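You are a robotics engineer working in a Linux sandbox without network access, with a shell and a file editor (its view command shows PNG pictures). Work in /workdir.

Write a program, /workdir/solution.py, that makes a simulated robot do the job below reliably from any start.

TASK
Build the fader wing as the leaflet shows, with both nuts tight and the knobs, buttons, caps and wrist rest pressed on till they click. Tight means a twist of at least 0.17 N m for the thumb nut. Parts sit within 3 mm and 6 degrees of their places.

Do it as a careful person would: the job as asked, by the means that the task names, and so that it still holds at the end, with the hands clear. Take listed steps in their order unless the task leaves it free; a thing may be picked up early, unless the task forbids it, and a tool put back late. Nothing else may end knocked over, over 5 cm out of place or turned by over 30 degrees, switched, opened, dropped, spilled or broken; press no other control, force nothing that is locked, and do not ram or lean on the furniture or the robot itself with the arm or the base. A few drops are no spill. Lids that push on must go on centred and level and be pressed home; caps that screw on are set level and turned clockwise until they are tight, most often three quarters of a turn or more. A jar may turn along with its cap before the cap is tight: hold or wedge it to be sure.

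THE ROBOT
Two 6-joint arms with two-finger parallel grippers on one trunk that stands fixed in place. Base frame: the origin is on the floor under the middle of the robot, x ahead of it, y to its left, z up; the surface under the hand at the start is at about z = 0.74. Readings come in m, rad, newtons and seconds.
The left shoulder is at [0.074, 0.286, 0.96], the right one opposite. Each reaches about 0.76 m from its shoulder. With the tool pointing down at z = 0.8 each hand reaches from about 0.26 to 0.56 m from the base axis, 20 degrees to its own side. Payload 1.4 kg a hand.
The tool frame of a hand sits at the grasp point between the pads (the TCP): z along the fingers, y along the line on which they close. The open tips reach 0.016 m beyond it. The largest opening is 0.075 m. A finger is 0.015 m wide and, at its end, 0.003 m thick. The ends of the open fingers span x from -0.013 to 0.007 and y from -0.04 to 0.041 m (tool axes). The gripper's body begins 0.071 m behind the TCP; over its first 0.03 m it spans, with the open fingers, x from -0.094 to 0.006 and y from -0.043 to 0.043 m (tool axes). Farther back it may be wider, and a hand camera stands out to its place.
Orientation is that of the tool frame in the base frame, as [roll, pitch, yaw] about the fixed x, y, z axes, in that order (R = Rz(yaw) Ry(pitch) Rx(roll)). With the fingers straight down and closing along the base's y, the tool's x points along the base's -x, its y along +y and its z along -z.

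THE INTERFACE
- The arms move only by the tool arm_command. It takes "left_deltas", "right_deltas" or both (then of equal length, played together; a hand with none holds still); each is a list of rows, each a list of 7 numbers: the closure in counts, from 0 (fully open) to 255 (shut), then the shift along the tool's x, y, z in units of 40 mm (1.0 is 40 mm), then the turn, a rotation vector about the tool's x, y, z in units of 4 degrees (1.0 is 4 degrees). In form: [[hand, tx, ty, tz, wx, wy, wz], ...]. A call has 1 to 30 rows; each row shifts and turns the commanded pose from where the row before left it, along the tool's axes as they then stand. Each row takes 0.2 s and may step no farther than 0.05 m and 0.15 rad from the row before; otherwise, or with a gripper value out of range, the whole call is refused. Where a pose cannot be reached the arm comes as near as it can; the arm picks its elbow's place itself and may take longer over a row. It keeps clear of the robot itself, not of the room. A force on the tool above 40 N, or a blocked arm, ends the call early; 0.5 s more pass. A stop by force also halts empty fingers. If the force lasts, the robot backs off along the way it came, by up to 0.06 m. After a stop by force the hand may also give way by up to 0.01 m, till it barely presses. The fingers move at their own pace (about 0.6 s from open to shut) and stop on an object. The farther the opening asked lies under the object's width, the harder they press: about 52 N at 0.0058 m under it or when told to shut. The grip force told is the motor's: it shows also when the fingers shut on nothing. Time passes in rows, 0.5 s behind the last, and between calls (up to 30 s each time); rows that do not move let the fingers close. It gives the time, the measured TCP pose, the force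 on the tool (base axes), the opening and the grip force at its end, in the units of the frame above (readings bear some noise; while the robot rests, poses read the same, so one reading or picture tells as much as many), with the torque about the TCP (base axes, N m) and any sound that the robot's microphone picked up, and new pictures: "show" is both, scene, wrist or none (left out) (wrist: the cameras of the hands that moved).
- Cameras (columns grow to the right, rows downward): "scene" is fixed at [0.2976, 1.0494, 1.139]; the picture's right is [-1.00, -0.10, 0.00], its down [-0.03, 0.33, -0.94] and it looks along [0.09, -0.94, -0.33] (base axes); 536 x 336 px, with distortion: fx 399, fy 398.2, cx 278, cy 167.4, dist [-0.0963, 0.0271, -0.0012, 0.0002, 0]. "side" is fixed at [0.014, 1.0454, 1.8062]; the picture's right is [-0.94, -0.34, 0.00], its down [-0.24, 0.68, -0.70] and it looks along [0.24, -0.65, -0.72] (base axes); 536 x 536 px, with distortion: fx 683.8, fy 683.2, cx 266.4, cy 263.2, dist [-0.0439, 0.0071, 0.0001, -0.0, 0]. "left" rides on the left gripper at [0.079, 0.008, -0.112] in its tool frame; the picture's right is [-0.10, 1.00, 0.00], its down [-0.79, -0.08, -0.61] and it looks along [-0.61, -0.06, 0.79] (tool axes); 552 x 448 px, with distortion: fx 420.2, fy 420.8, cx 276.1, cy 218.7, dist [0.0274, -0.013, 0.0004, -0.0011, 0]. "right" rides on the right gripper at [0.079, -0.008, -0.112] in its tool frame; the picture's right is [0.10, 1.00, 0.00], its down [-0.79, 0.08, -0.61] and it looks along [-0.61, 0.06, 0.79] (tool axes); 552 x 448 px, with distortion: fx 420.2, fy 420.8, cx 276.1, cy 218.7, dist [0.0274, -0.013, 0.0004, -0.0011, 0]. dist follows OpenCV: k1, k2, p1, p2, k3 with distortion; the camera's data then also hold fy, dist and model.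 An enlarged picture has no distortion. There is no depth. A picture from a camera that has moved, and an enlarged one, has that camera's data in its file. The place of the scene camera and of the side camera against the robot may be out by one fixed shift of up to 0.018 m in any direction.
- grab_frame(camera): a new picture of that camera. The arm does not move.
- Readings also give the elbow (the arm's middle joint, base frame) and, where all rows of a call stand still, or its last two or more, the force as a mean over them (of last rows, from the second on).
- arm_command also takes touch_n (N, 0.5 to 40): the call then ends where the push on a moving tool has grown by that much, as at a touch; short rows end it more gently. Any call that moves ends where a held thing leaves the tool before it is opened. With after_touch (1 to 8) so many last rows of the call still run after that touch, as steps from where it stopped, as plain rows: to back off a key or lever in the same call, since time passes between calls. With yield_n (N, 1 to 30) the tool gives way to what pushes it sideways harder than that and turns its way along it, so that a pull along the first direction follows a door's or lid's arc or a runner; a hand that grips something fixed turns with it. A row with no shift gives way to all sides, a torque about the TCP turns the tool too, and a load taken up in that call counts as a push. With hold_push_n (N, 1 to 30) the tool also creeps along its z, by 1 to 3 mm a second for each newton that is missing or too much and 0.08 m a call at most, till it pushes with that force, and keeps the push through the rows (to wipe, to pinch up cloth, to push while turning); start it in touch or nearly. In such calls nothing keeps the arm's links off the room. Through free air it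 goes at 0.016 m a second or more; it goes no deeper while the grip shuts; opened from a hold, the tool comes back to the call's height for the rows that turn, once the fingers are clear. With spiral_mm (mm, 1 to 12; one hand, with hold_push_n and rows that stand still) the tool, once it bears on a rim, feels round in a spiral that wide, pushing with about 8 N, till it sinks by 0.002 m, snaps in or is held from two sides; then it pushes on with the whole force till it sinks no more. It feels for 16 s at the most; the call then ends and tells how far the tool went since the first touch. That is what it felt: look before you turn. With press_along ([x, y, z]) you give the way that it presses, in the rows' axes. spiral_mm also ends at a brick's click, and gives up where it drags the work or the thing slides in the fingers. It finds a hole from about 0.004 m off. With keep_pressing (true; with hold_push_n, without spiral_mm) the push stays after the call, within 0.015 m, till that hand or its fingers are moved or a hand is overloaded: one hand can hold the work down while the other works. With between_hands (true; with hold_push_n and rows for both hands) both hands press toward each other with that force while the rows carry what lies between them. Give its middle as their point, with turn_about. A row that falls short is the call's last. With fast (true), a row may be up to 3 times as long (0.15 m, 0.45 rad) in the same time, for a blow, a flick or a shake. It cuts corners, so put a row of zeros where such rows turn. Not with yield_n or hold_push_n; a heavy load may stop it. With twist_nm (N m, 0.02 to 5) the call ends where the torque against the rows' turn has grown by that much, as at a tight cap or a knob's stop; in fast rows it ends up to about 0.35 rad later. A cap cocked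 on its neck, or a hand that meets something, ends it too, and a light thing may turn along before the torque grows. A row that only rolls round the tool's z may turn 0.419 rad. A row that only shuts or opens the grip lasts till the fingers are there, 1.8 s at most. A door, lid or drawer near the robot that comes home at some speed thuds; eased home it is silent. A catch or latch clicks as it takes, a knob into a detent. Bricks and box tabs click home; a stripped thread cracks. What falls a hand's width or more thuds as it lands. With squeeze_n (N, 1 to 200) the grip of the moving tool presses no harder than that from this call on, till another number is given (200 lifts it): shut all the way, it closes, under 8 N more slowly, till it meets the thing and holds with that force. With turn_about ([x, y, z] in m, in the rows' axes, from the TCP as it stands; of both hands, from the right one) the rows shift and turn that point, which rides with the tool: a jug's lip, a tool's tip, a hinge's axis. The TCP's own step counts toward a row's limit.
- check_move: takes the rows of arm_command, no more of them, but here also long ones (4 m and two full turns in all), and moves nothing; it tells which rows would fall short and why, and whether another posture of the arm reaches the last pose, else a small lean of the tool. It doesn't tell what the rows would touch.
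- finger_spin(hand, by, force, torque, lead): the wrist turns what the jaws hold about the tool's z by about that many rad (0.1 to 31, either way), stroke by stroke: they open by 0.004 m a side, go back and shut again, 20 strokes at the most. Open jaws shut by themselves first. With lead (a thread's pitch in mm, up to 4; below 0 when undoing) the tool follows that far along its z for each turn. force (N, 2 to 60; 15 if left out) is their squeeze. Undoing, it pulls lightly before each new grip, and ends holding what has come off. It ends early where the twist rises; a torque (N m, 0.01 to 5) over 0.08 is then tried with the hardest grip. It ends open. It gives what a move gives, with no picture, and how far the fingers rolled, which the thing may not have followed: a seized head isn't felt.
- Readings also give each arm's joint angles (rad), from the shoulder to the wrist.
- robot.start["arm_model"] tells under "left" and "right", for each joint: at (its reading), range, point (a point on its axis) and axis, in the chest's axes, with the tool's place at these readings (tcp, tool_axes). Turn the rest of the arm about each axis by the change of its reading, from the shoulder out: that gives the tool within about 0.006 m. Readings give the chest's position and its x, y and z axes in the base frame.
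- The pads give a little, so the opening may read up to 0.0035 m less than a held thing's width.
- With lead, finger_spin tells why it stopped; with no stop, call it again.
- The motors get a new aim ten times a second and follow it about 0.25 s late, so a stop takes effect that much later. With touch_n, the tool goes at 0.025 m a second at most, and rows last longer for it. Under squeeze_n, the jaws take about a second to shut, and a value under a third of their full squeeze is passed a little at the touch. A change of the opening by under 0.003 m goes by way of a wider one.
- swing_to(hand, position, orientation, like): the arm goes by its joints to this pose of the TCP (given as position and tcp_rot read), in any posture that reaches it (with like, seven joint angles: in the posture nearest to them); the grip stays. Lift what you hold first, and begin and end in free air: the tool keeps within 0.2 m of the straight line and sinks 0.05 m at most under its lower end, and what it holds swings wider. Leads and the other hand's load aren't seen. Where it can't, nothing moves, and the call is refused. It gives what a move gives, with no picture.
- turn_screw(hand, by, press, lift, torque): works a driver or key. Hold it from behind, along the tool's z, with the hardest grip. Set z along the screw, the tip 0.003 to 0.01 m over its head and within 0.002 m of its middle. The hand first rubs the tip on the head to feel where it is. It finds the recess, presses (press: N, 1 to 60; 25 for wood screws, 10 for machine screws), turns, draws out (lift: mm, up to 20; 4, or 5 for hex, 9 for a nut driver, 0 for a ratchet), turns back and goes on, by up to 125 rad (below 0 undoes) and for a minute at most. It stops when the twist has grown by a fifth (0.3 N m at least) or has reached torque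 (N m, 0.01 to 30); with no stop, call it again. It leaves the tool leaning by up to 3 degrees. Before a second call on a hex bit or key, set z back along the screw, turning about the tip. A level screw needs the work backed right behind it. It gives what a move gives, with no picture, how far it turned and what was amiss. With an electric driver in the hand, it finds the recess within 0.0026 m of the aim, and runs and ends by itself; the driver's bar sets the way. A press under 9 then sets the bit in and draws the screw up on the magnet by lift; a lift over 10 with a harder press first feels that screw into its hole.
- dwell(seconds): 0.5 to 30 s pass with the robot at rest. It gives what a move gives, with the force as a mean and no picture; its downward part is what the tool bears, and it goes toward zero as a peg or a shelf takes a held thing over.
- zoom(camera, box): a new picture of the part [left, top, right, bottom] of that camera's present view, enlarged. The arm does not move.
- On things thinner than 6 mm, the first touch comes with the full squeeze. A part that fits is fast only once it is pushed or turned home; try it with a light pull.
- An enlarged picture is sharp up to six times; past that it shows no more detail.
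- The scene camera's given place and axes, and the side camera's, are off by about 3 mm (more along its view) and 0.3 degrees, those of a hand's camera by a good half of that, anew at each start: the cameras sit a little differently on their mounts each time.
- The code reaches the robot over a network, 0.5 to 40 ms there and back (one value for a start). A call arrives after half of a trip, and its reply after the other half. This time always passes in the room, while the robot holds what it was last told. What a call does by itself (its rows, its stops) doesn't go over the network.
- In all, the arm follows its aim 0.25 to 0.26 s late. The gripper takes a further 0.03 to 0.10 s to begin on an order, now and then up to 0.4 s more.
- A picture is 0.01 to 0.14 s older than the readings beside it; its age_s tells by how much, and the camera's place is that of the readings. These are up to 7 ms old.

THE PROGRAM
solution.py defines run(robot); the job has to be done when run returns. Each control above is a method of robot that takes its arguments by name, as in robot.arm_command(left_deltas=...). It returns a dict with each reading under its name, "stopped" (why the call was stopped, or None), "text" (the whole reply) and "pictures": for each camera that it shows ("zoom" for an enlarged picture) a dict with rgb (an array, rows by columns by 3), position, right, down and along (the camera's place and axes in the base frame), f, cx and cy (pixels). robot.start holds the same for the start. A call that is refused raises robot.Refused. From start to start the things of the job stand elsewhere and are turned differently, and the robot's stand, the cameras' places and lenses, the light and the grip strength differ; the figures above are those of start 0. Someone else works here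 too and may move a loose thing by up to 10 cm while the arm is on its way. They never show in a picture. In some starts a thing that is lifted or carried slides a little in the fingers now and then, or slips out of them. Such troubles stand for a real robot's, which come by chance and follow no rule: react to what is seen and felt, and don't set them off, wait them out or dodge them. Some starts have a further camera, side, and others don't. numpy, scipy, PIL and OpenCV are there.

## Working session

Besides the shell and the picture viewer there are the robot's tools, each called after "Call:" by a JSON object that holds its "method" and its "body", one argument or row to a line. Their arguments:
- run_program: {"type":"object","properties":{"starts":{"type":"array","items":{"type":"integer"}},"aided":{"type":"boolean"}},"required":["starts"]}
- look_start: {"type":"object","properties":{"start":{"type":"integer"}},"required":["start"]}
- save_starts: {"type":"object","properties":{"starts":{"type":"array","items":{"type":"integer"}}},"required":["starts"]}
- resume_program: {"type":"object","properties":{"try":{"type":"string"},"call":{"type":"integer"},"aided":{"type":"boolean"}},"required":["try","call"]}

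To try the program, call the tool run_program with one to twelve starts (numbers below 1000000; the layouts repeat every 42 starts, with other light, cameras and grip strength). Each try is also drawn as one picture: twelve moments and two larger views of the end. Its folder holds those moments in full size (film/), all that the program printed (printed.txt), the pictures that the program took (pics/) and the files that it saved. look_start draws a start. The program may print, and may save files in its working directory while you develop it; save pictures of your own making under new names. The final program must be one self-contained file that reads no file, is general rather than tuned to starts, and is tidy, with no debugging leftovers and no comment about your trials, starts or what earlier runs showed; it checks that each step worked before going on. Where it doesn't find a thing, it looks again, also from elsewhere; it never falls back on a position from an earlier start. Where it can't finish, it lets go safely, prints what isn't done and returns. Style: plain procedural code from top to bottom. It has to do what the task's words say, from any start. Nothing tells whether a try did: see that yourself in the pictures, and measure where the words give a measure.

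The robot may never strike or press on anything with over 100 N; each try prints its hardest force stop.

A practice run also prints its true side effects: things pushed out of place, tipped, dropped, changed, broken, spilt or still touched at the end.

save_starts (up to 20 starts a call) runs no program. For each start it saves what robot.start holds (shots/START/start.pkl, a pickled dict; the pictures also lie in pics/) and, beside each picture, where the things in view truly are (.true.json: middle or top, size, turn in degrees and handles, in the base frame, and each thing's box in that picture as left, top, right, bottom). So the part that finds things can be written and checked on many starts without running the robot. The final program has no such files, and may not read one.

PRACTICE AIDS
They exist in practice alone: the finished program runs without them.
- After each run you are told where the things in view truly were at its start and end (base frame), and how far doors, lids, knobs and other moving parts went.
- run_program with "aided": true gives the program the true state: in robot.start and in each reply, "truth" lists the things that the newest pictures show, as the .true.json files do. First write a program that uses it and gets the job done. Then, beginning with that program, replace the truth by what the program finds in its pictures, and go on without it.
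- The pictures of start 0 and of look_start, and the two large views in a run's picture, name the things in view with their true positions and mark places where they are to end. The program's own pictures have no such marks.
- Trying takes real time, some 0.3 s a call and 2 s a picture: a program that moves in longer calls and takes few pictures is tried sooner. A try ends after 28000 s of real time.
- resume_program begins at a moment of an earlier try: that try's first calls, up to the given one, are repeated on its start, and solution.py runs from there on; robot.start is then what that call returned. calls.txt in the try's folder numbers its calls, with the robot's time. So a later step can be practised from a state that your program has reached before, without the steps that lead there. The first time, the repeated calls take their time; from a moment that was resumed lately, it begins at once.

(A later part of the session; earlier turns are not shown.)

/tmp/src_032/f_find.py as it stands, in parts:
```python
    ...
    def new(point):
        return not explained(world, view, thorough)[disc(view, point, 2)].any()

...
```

```bash
cd /workdir; for s in 33 36 38 39 41; do d=runs/032_start$s; echo "== $d"; ls $d/pics | grep png | sort -n | tail -16 | tr '\n' ' '; echo; done; python3 - <<'E'
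from PIL import Image
import glob,os
for s in (33,36,38,39,41):
    fs=sorted(glob.glob(f'/workdir/runs/032_start{s}/film/*.png'))
    print(s,[Image.open(f).size for f in fs[-3:]], Image.open(f'/workdir/runs/032_start{s}/film.png').size)
E
grep -n "^def " solution.py | tail -30; sed -n '/^def run(robot)/,$p' solution.py
```

```text
== runs/032_start33
1728_zoom.png 1731_zoom.png 1741_zoom.png 1742_zoom.png 1747_zoom.png 1765_zoom.png 1766_zoom.png 1769_zoom.png 1782_zoom.png 1783_zoom.png 1787_zoom.png 1803_zoom.png 1804_zoom.png 1807_zoom.png 1826_zoom.png 1837_zoom.png 
== runs/032_start36
1532_zoom.png 1550_zoom.png 1556_zoom.png 1572_zoom.png 1576_zoom.png 1590_zoom.png 1599_zoom.png 1600_zoom.png 1609_zoom.png 1620_zoom.png 1623_zoom.png 1633_zoom.png 1634_zoom.png 1638_zoom.png 1651_zoom.png 1661_zoom.png 
== runs/032_start38
1477_zoom.png 1481_zoom.png 1494_zoom.png 1505_zoom.png 1506_zoom.png 1510_zoom.png 1519_zoom.png 1523_zoom.png 1530_zoom.png 1534_zoom.png 1544_zoom.png 1559_zoom.png 1560_zoom.png 1563_zoom.png 1576_zoom.png 1585_zoom.png 
== runs/032_start39
1456_zoom.png 1460_zoom.png 1466_zoom.png 1475_zoom.png 1476_zoom.png 1481_zoom.png 1489_zoom.png 1492_zoom.png 1502_zoom.png 1503_zoom.png 1507_zoom.png 1521_zoom.png 1522_zoom.png 1526_zoom.png 1536_zoom.png 1545_zoom.png 
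== runs/032_start41
1445_zoom.png 1449_zoom.png 1465_zoom.png 1474_zoom.png 1475_zoom.png 1481_zoom.png 1496_zoom.png 1499_zoom.png 1509_zoom.png 1512_zoom.png 1519_zoom.png 1530_zoom.png 1531_zoom.png 1534_zoom.png 1545_zoom.png 1554_zoom.png 
33 [(640, 400), (640, 400), (640, 400)] (1280, 1000)
36 [(640, 400), (640, 400), (640, 400)] (1280, 1000)
38 [(640, 400), (640, 400), (640, 400)] (1280, 1000)
39 [(640, 400), (640, 400), (640, 400)] (1280, 1000)
41 [(640, 400), (640, 400), (640, 400)] (1280, 1000)
1464:def locate(world, arm, part):
1494:def approach(world, move):
1517:def grip(world, move):
1554:def still_held(arm, hold):
1558:def sight_held(arm, hold):
1576:def let_go(arm, gap):
1584:def place_aside(world, move, hold, obstacles):
1600:def set_aside(world, move, hold):
1629:def assembly_shape(world):
1636:def sight_chassis(world, arm, kind, frame):
1658:def find_chassis_again(world):
1669:def sight_stem(world, view, hold, seat):
1680:def entry_height(kind):
1685:def aim_at_seat(world, arm, hold, planned, aside):
1725:def wiggle(arm, tool, height):
1735:def draw_in(arm, tool, height):
1742:def press_home(arm, tool, forces):
1749:def work_in(arm, kind, tool):
1772:def insert(world, move, hold):
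1795:def round_nut(arm, point, yaw):
1801:def stroke(arm, point, last, **options):
1808:def bears_twist(arm):
1818:def tighten(arm, seat):
1835:def inspect(world, arm, kind, seat):
1854:def press_from_above(world, arm, kind, seat, axes, height):
1870:def fit_held_part(world, move, hold):
1898:def fit_next_part(world):
1937:def set_up(world):
1956:def put_down(arm):
1965:def run(robot):
def run(robot):
    arms = {side: new_arm(robot, side) for side in ("left", "right")}
    world = {**arms, "parts": [], "fitted": [], "misses": [], "assembly": CHASSIS}
    try:
        going_well = set_up(world)
        while going_well and len(world["fitted"]) < len(SEATS):
            going_well = fit_next_part(world)
    except (robot.Refused, ArithmeticError, LookupError, ValueError, cv2.error) as trouble:
        print("Can't go on:", trouble)
    for arm in arms.values():
        with contextlib.suppress(robot.Refused):
            put_down(arm)
            park(arm)
    left_over = [kind for kind, _ in SEATS[len(world["fitted"]):]]
    print("Not fitted: " + ", ".join(left_over) if left_over else "The fader wing is built.")
```

```bash
cd /workdir; python3 - <<'E'
from PIL import Image, ImageDraw
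import glob,os
rows=(33,36,38,39,41)
W,H=380,308
n=5
M=Image.new('RGB',(W*n,H*len(rows)))
for r,s in enumerate(rows):
    fs=sorted(glob.glob(f'/workdir/runs/032_start{s}/pics/*.png'),key=lambda f:int(os.path.basename(f).split('_')[0]))
    pick=[fs[-i] for i in (13,10,7,6,2)]
    for c,f in enumerate(pick):
        im=Image.open(f).convert('RGB').resize((W,H),Image.LANCZOS)
        ImageDraw.Draw(im).text((4,4),f'{s} {os.path.basename(f)}',fill=(255,255,0))
        M.paste(im,(c*W,r*H))
M.save('/tmp/hidden_check.png')
M=Image.new('RGB',(1280,0+400*len(rows)))
for r,s in enumerate(rows):
    im=Image.open(f'/workdir/runs/032_start{s}/film.png').convert('RGB').crop((0,600,1280,1000))
    M.paste(im,(0,400*r))
M.save('/tmp/hidden_check_end.png')
E
```

```text
(no output)
```

View /tmp/hidden_check.png

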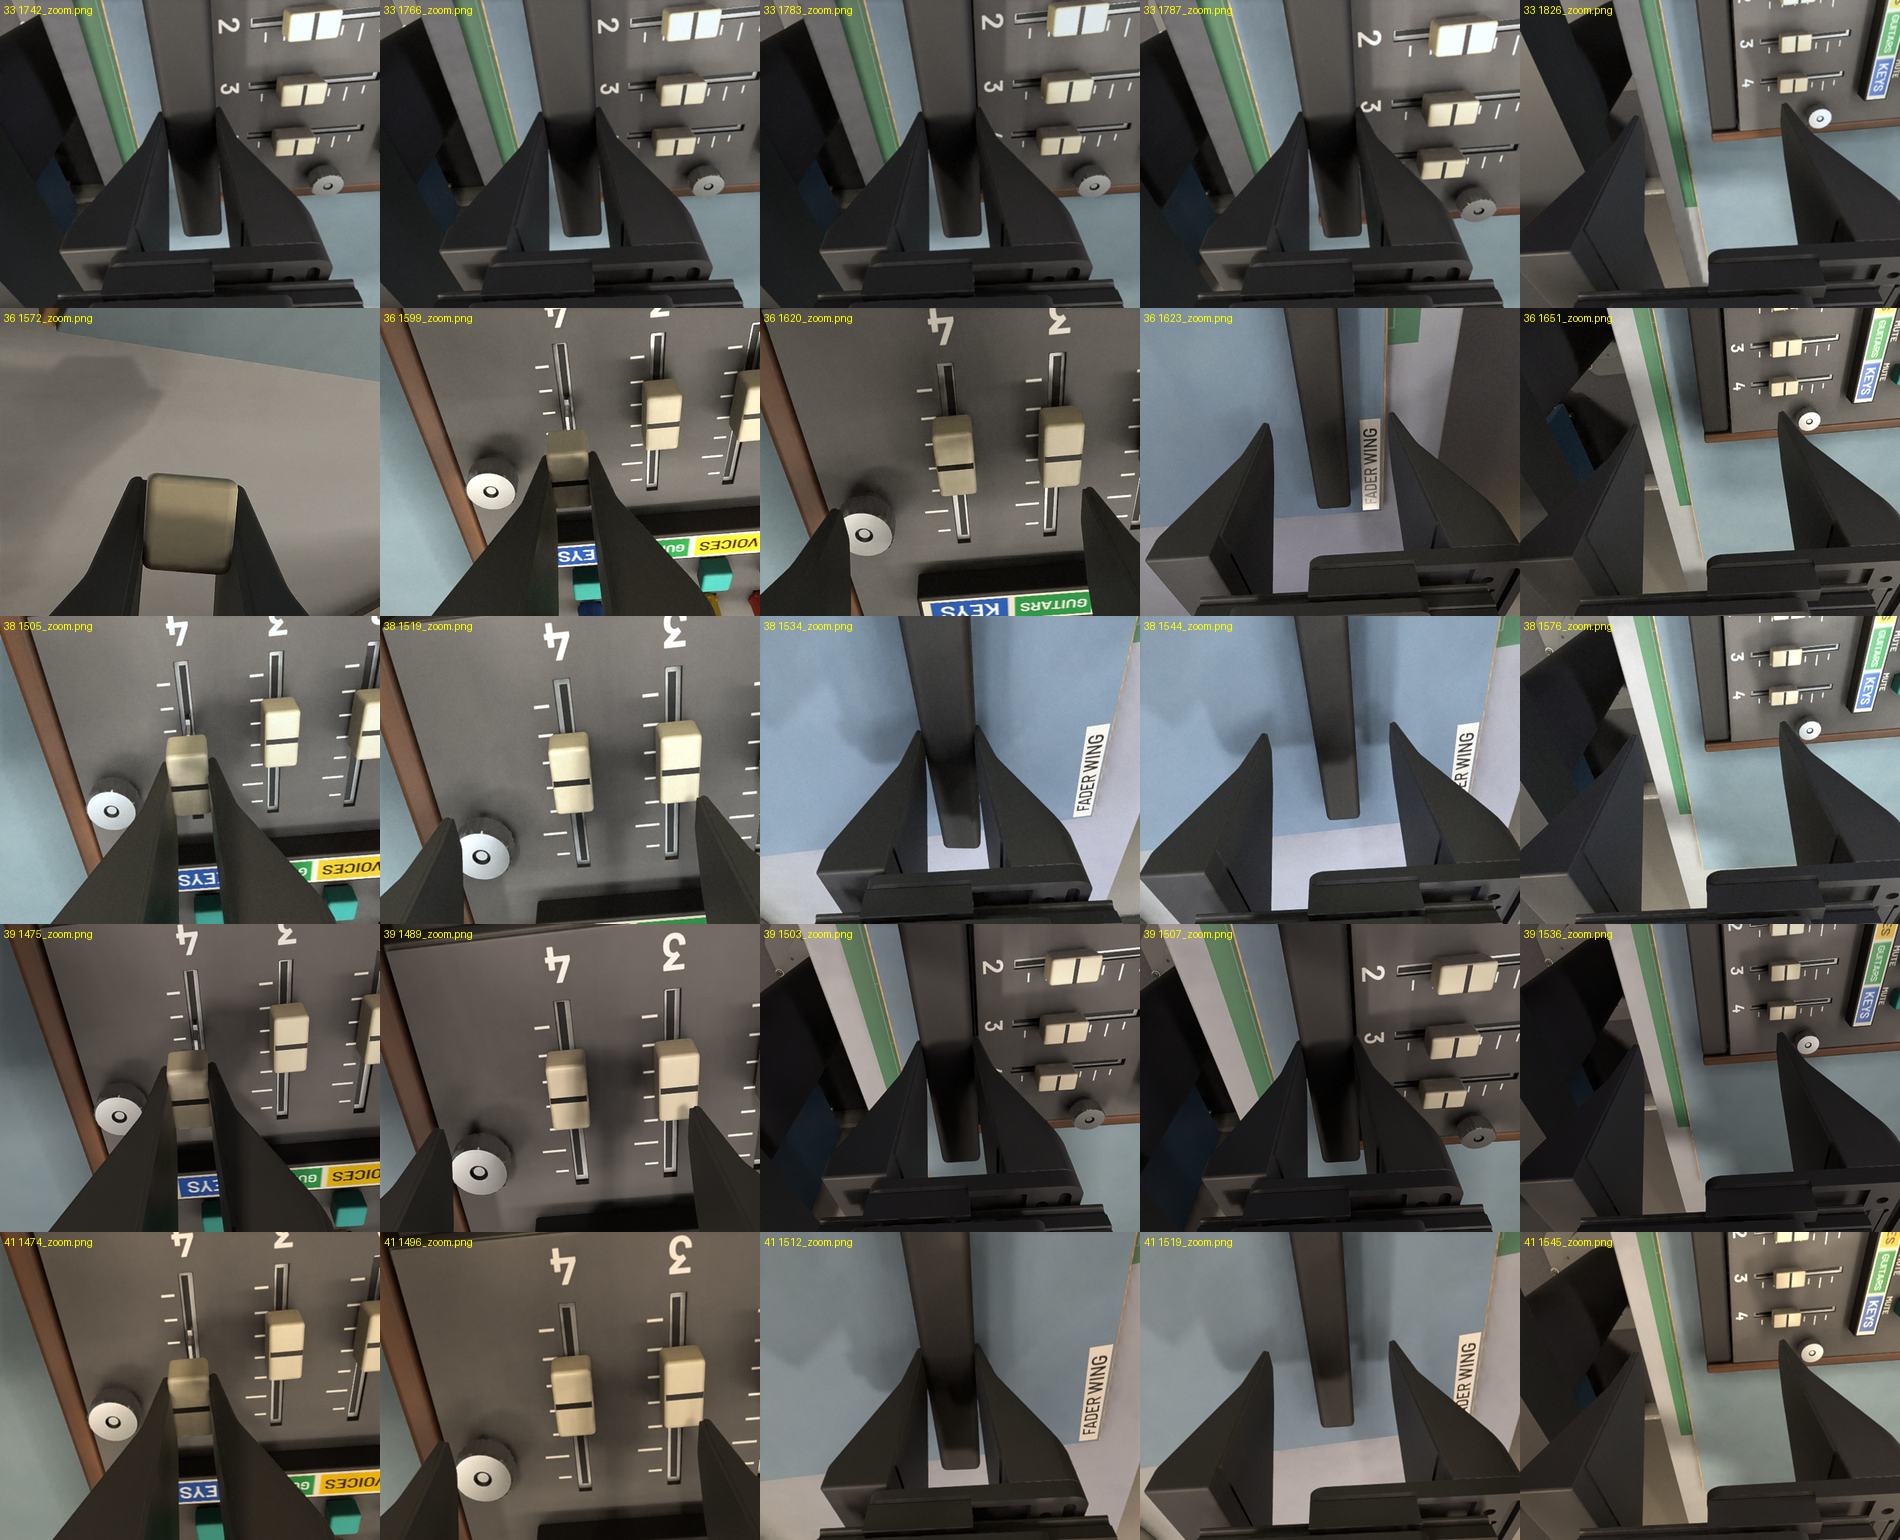

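```bash
cd /workdir; sed -n '/^SEATS/,/^[A-Z_]* = /p' solution.py | head -20; python3 - <<'E'
from PIL import Image, ImageDraw
import glob,os,cv2,numpy as np
rows=(33,36,38,39,41)
W,H=316,256
n=6
M=Image.new('RGB',(W*n,H*len(rows)))
for r,s in enumerate(rows):
    fs=sorted(glob.glob(f'/workdir/runs/032_start{s}/film/*.png'))[-n:]
    for c,f in enumerate(fs):
        im=Image.open(f).convert('RGB')
        im=im.crop((180,110,440,320)).resize((W,H),Image.LANCZOS)
        ImageDraw.Draw(im).text((4,4),f'{s} {os.path.basename(f)}',fill=(255,0,0))
        M.paste(im,(c*W,r*H))
M.save('/tmp/hidden_film.png')
W,H=158,128
M=Image.new('RGB',(W*12,H*3*len(rows)))
for r,s in enumerate(rows):
    fs=sorted(glob.glob(f'/workdir/runs/032_start{s}/pics/*.png'),key=lambda f:int(os.path.basename(f).split('_')[0]))
    a=-75 if s==33 else -62
    for k,f in enumerate(fs[a:a+36]):
        im=Image.open(f).convert('RGB').resize((W,H),Image.LANCZOS)
        ImageDraw.Draw(im).text((2,2),f'{s} {os.path.basename(f)[:4]}',fill=(255,255,0))
        M.paste(im,((k%12)*W,(r*3+k//12)*H))
M.save('/tmp/hidden_index.png')
E
```

```text
SEATS = [*(("fader", (-30.6, y, 10.7)) for y in CHANNELS), ("plate", (15, 0, 32.9)),
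         ("nut", (-20, 90, 35.3)), ("nut", (-20, -90, 35.3)), *(("button", (63, y, 36.5)) for y in CHANNELS),
         *((colour + " knob", (99, y, 36.5)) for colour, y in zip(("red", "yellow", "green", "blue"), CHANNELS)),
         *(("cap", (-45.8, y, 36.5)) for y in CHANNELS), ("wrist rest", (-111.2, 0, 20.3))]


def middle_of(shape, frame=np.eye(4)):
    return carry(frame, (shape["corners"].min(0) + shape["corners"].max(0)) / 2)


def surface_points(shape, frame):
    return carry(frame, np.vstack([shape["corners"], shape["ends"].mean(1)]))


def fixed_things(world):
    return [(CHASSIS["solids"], world["chassis"]),
            *((KINDS[kind]["shape"]["solids"], world["chassis"] @ seat) for kind, seat in world["fitted"])]


def loose_things(world, but=None):
```

View /tmp/hidden_film.png

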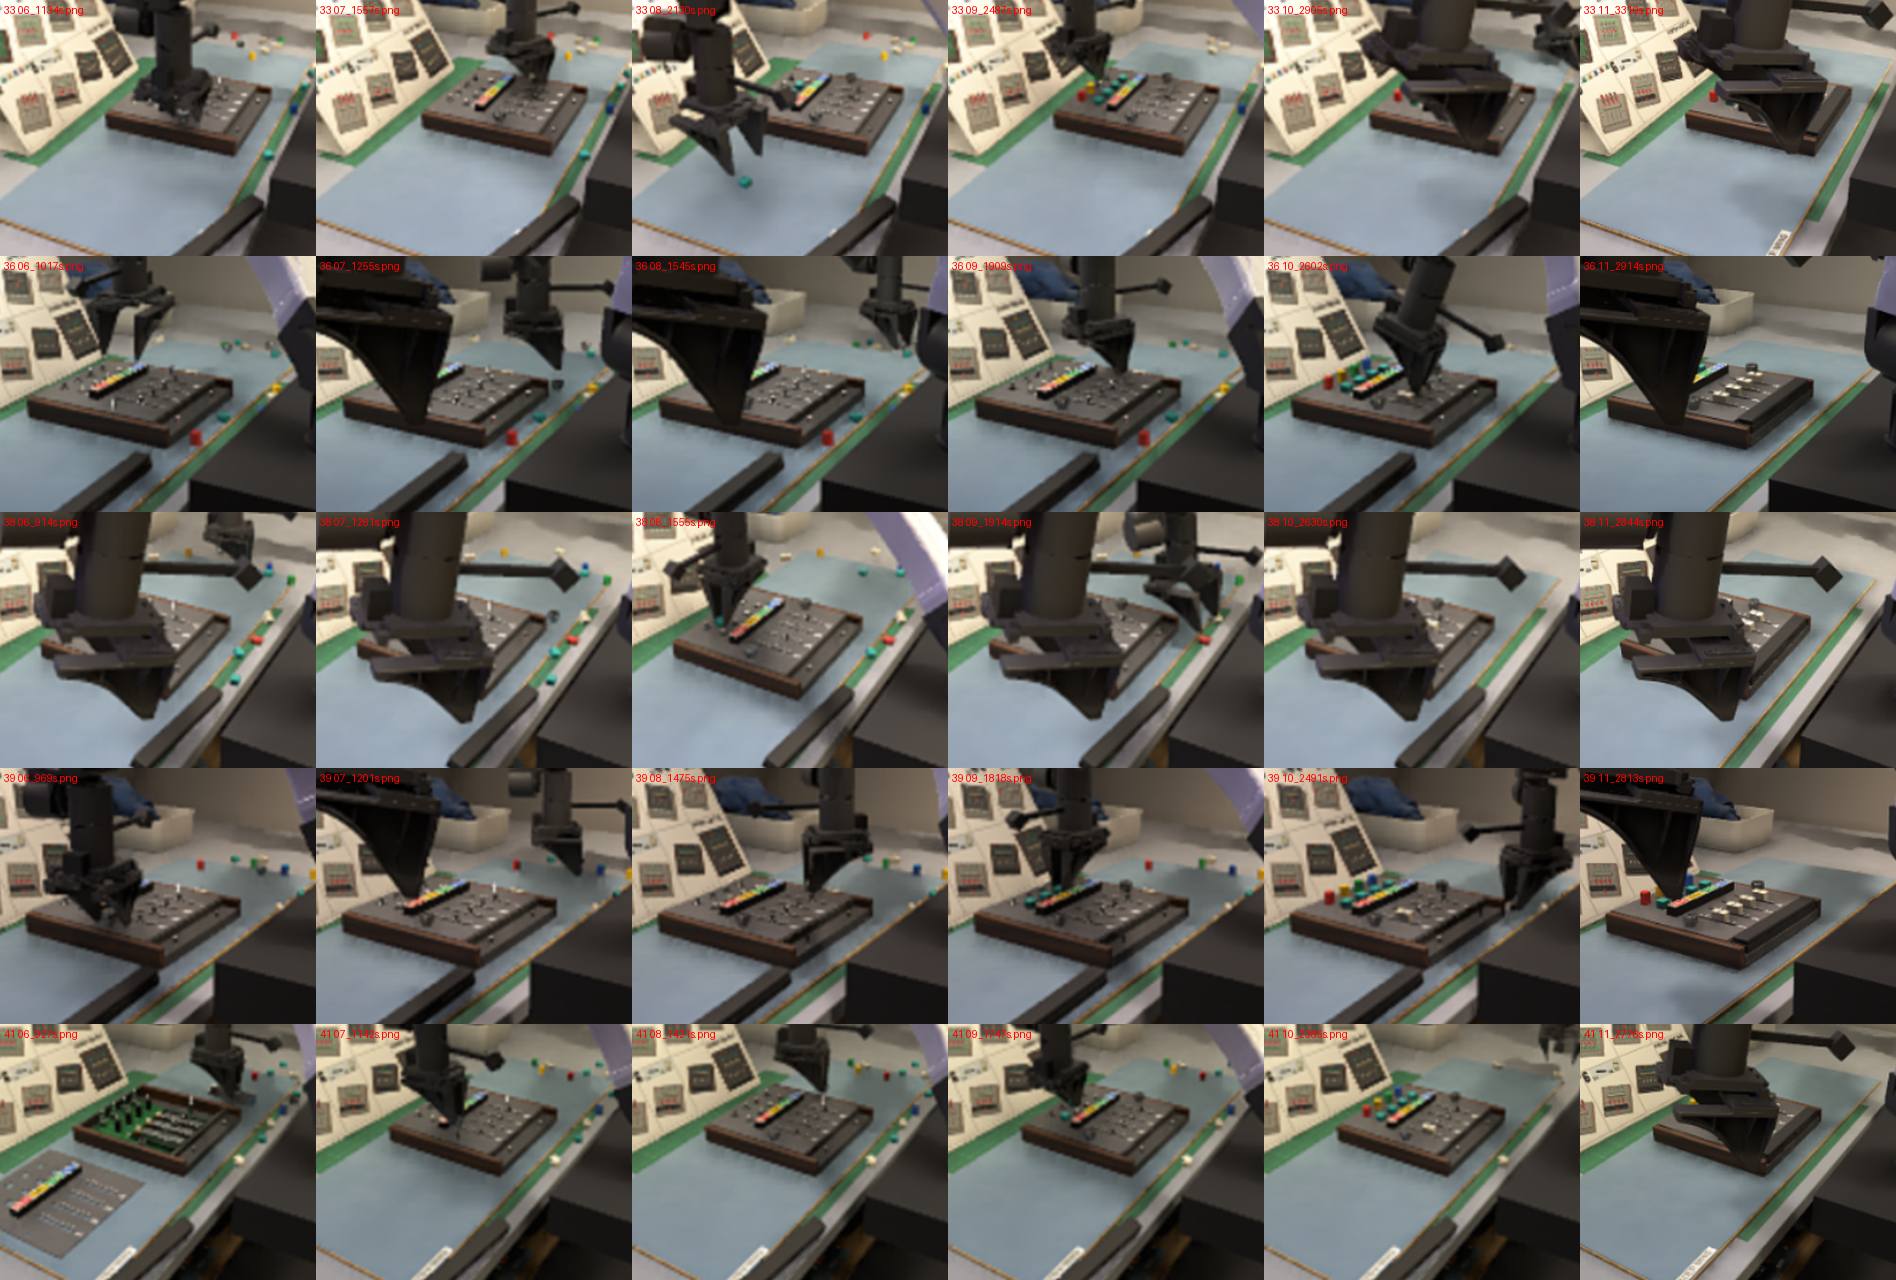

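View /tmp/hidden_index.png

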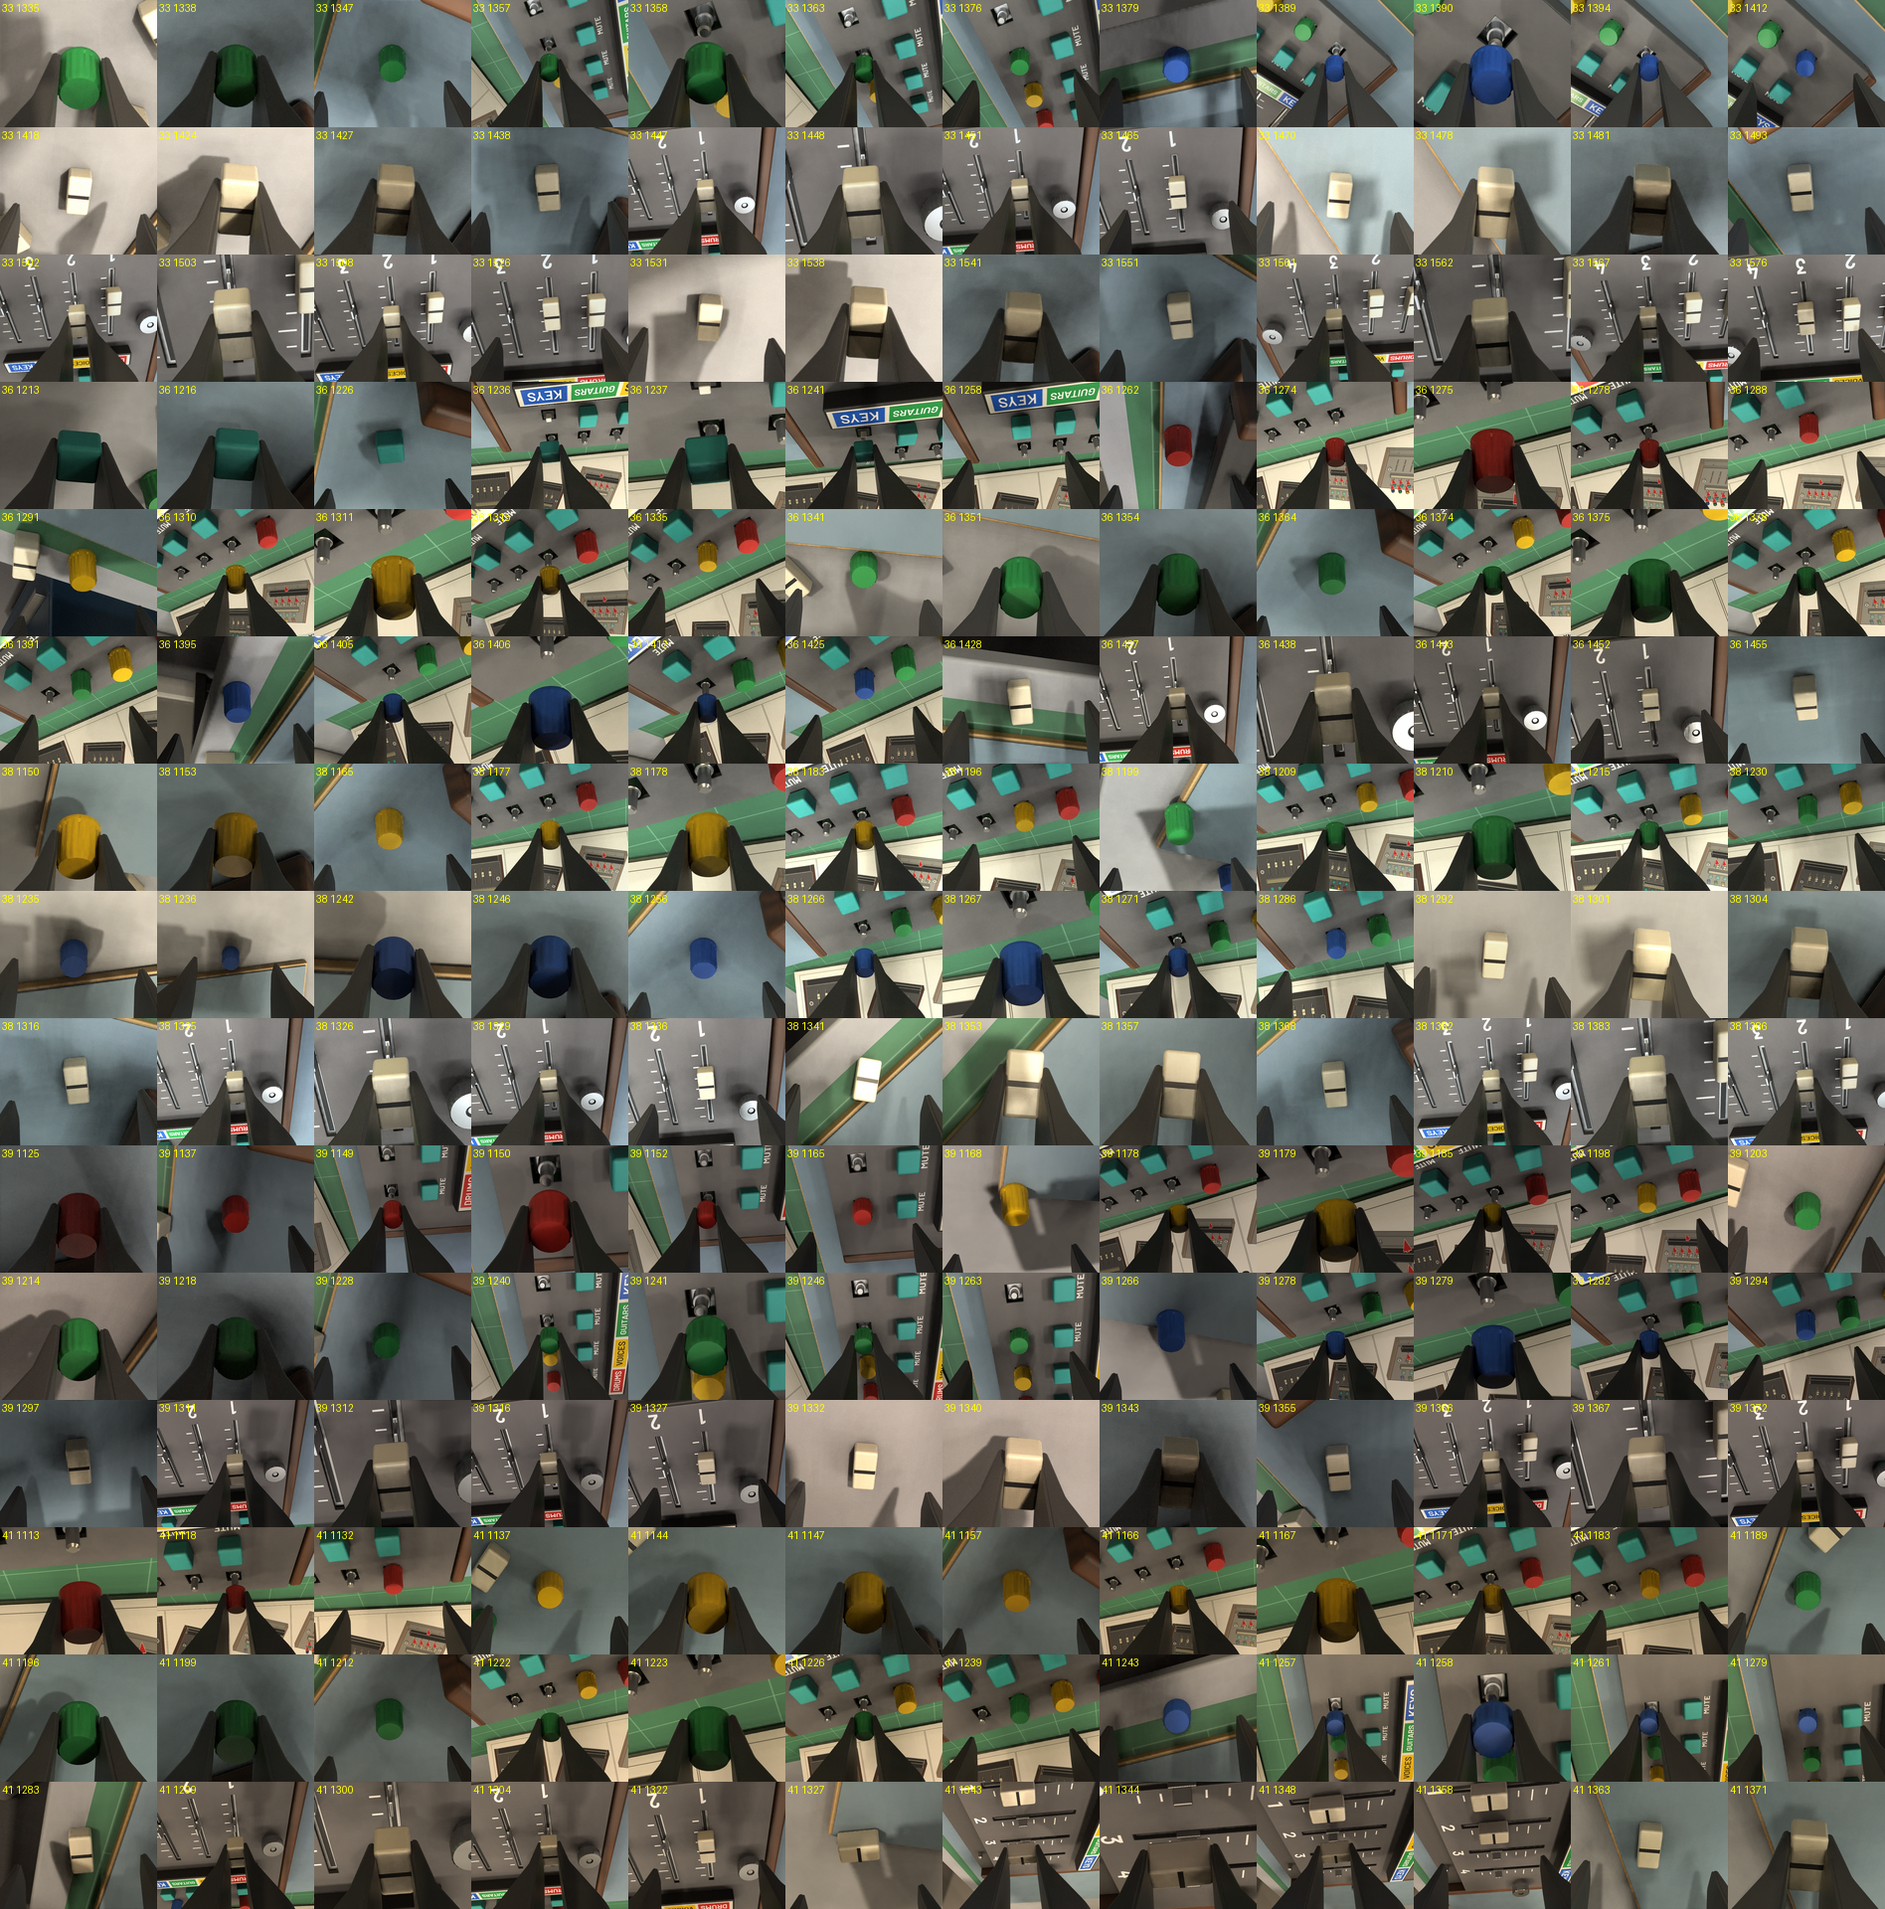

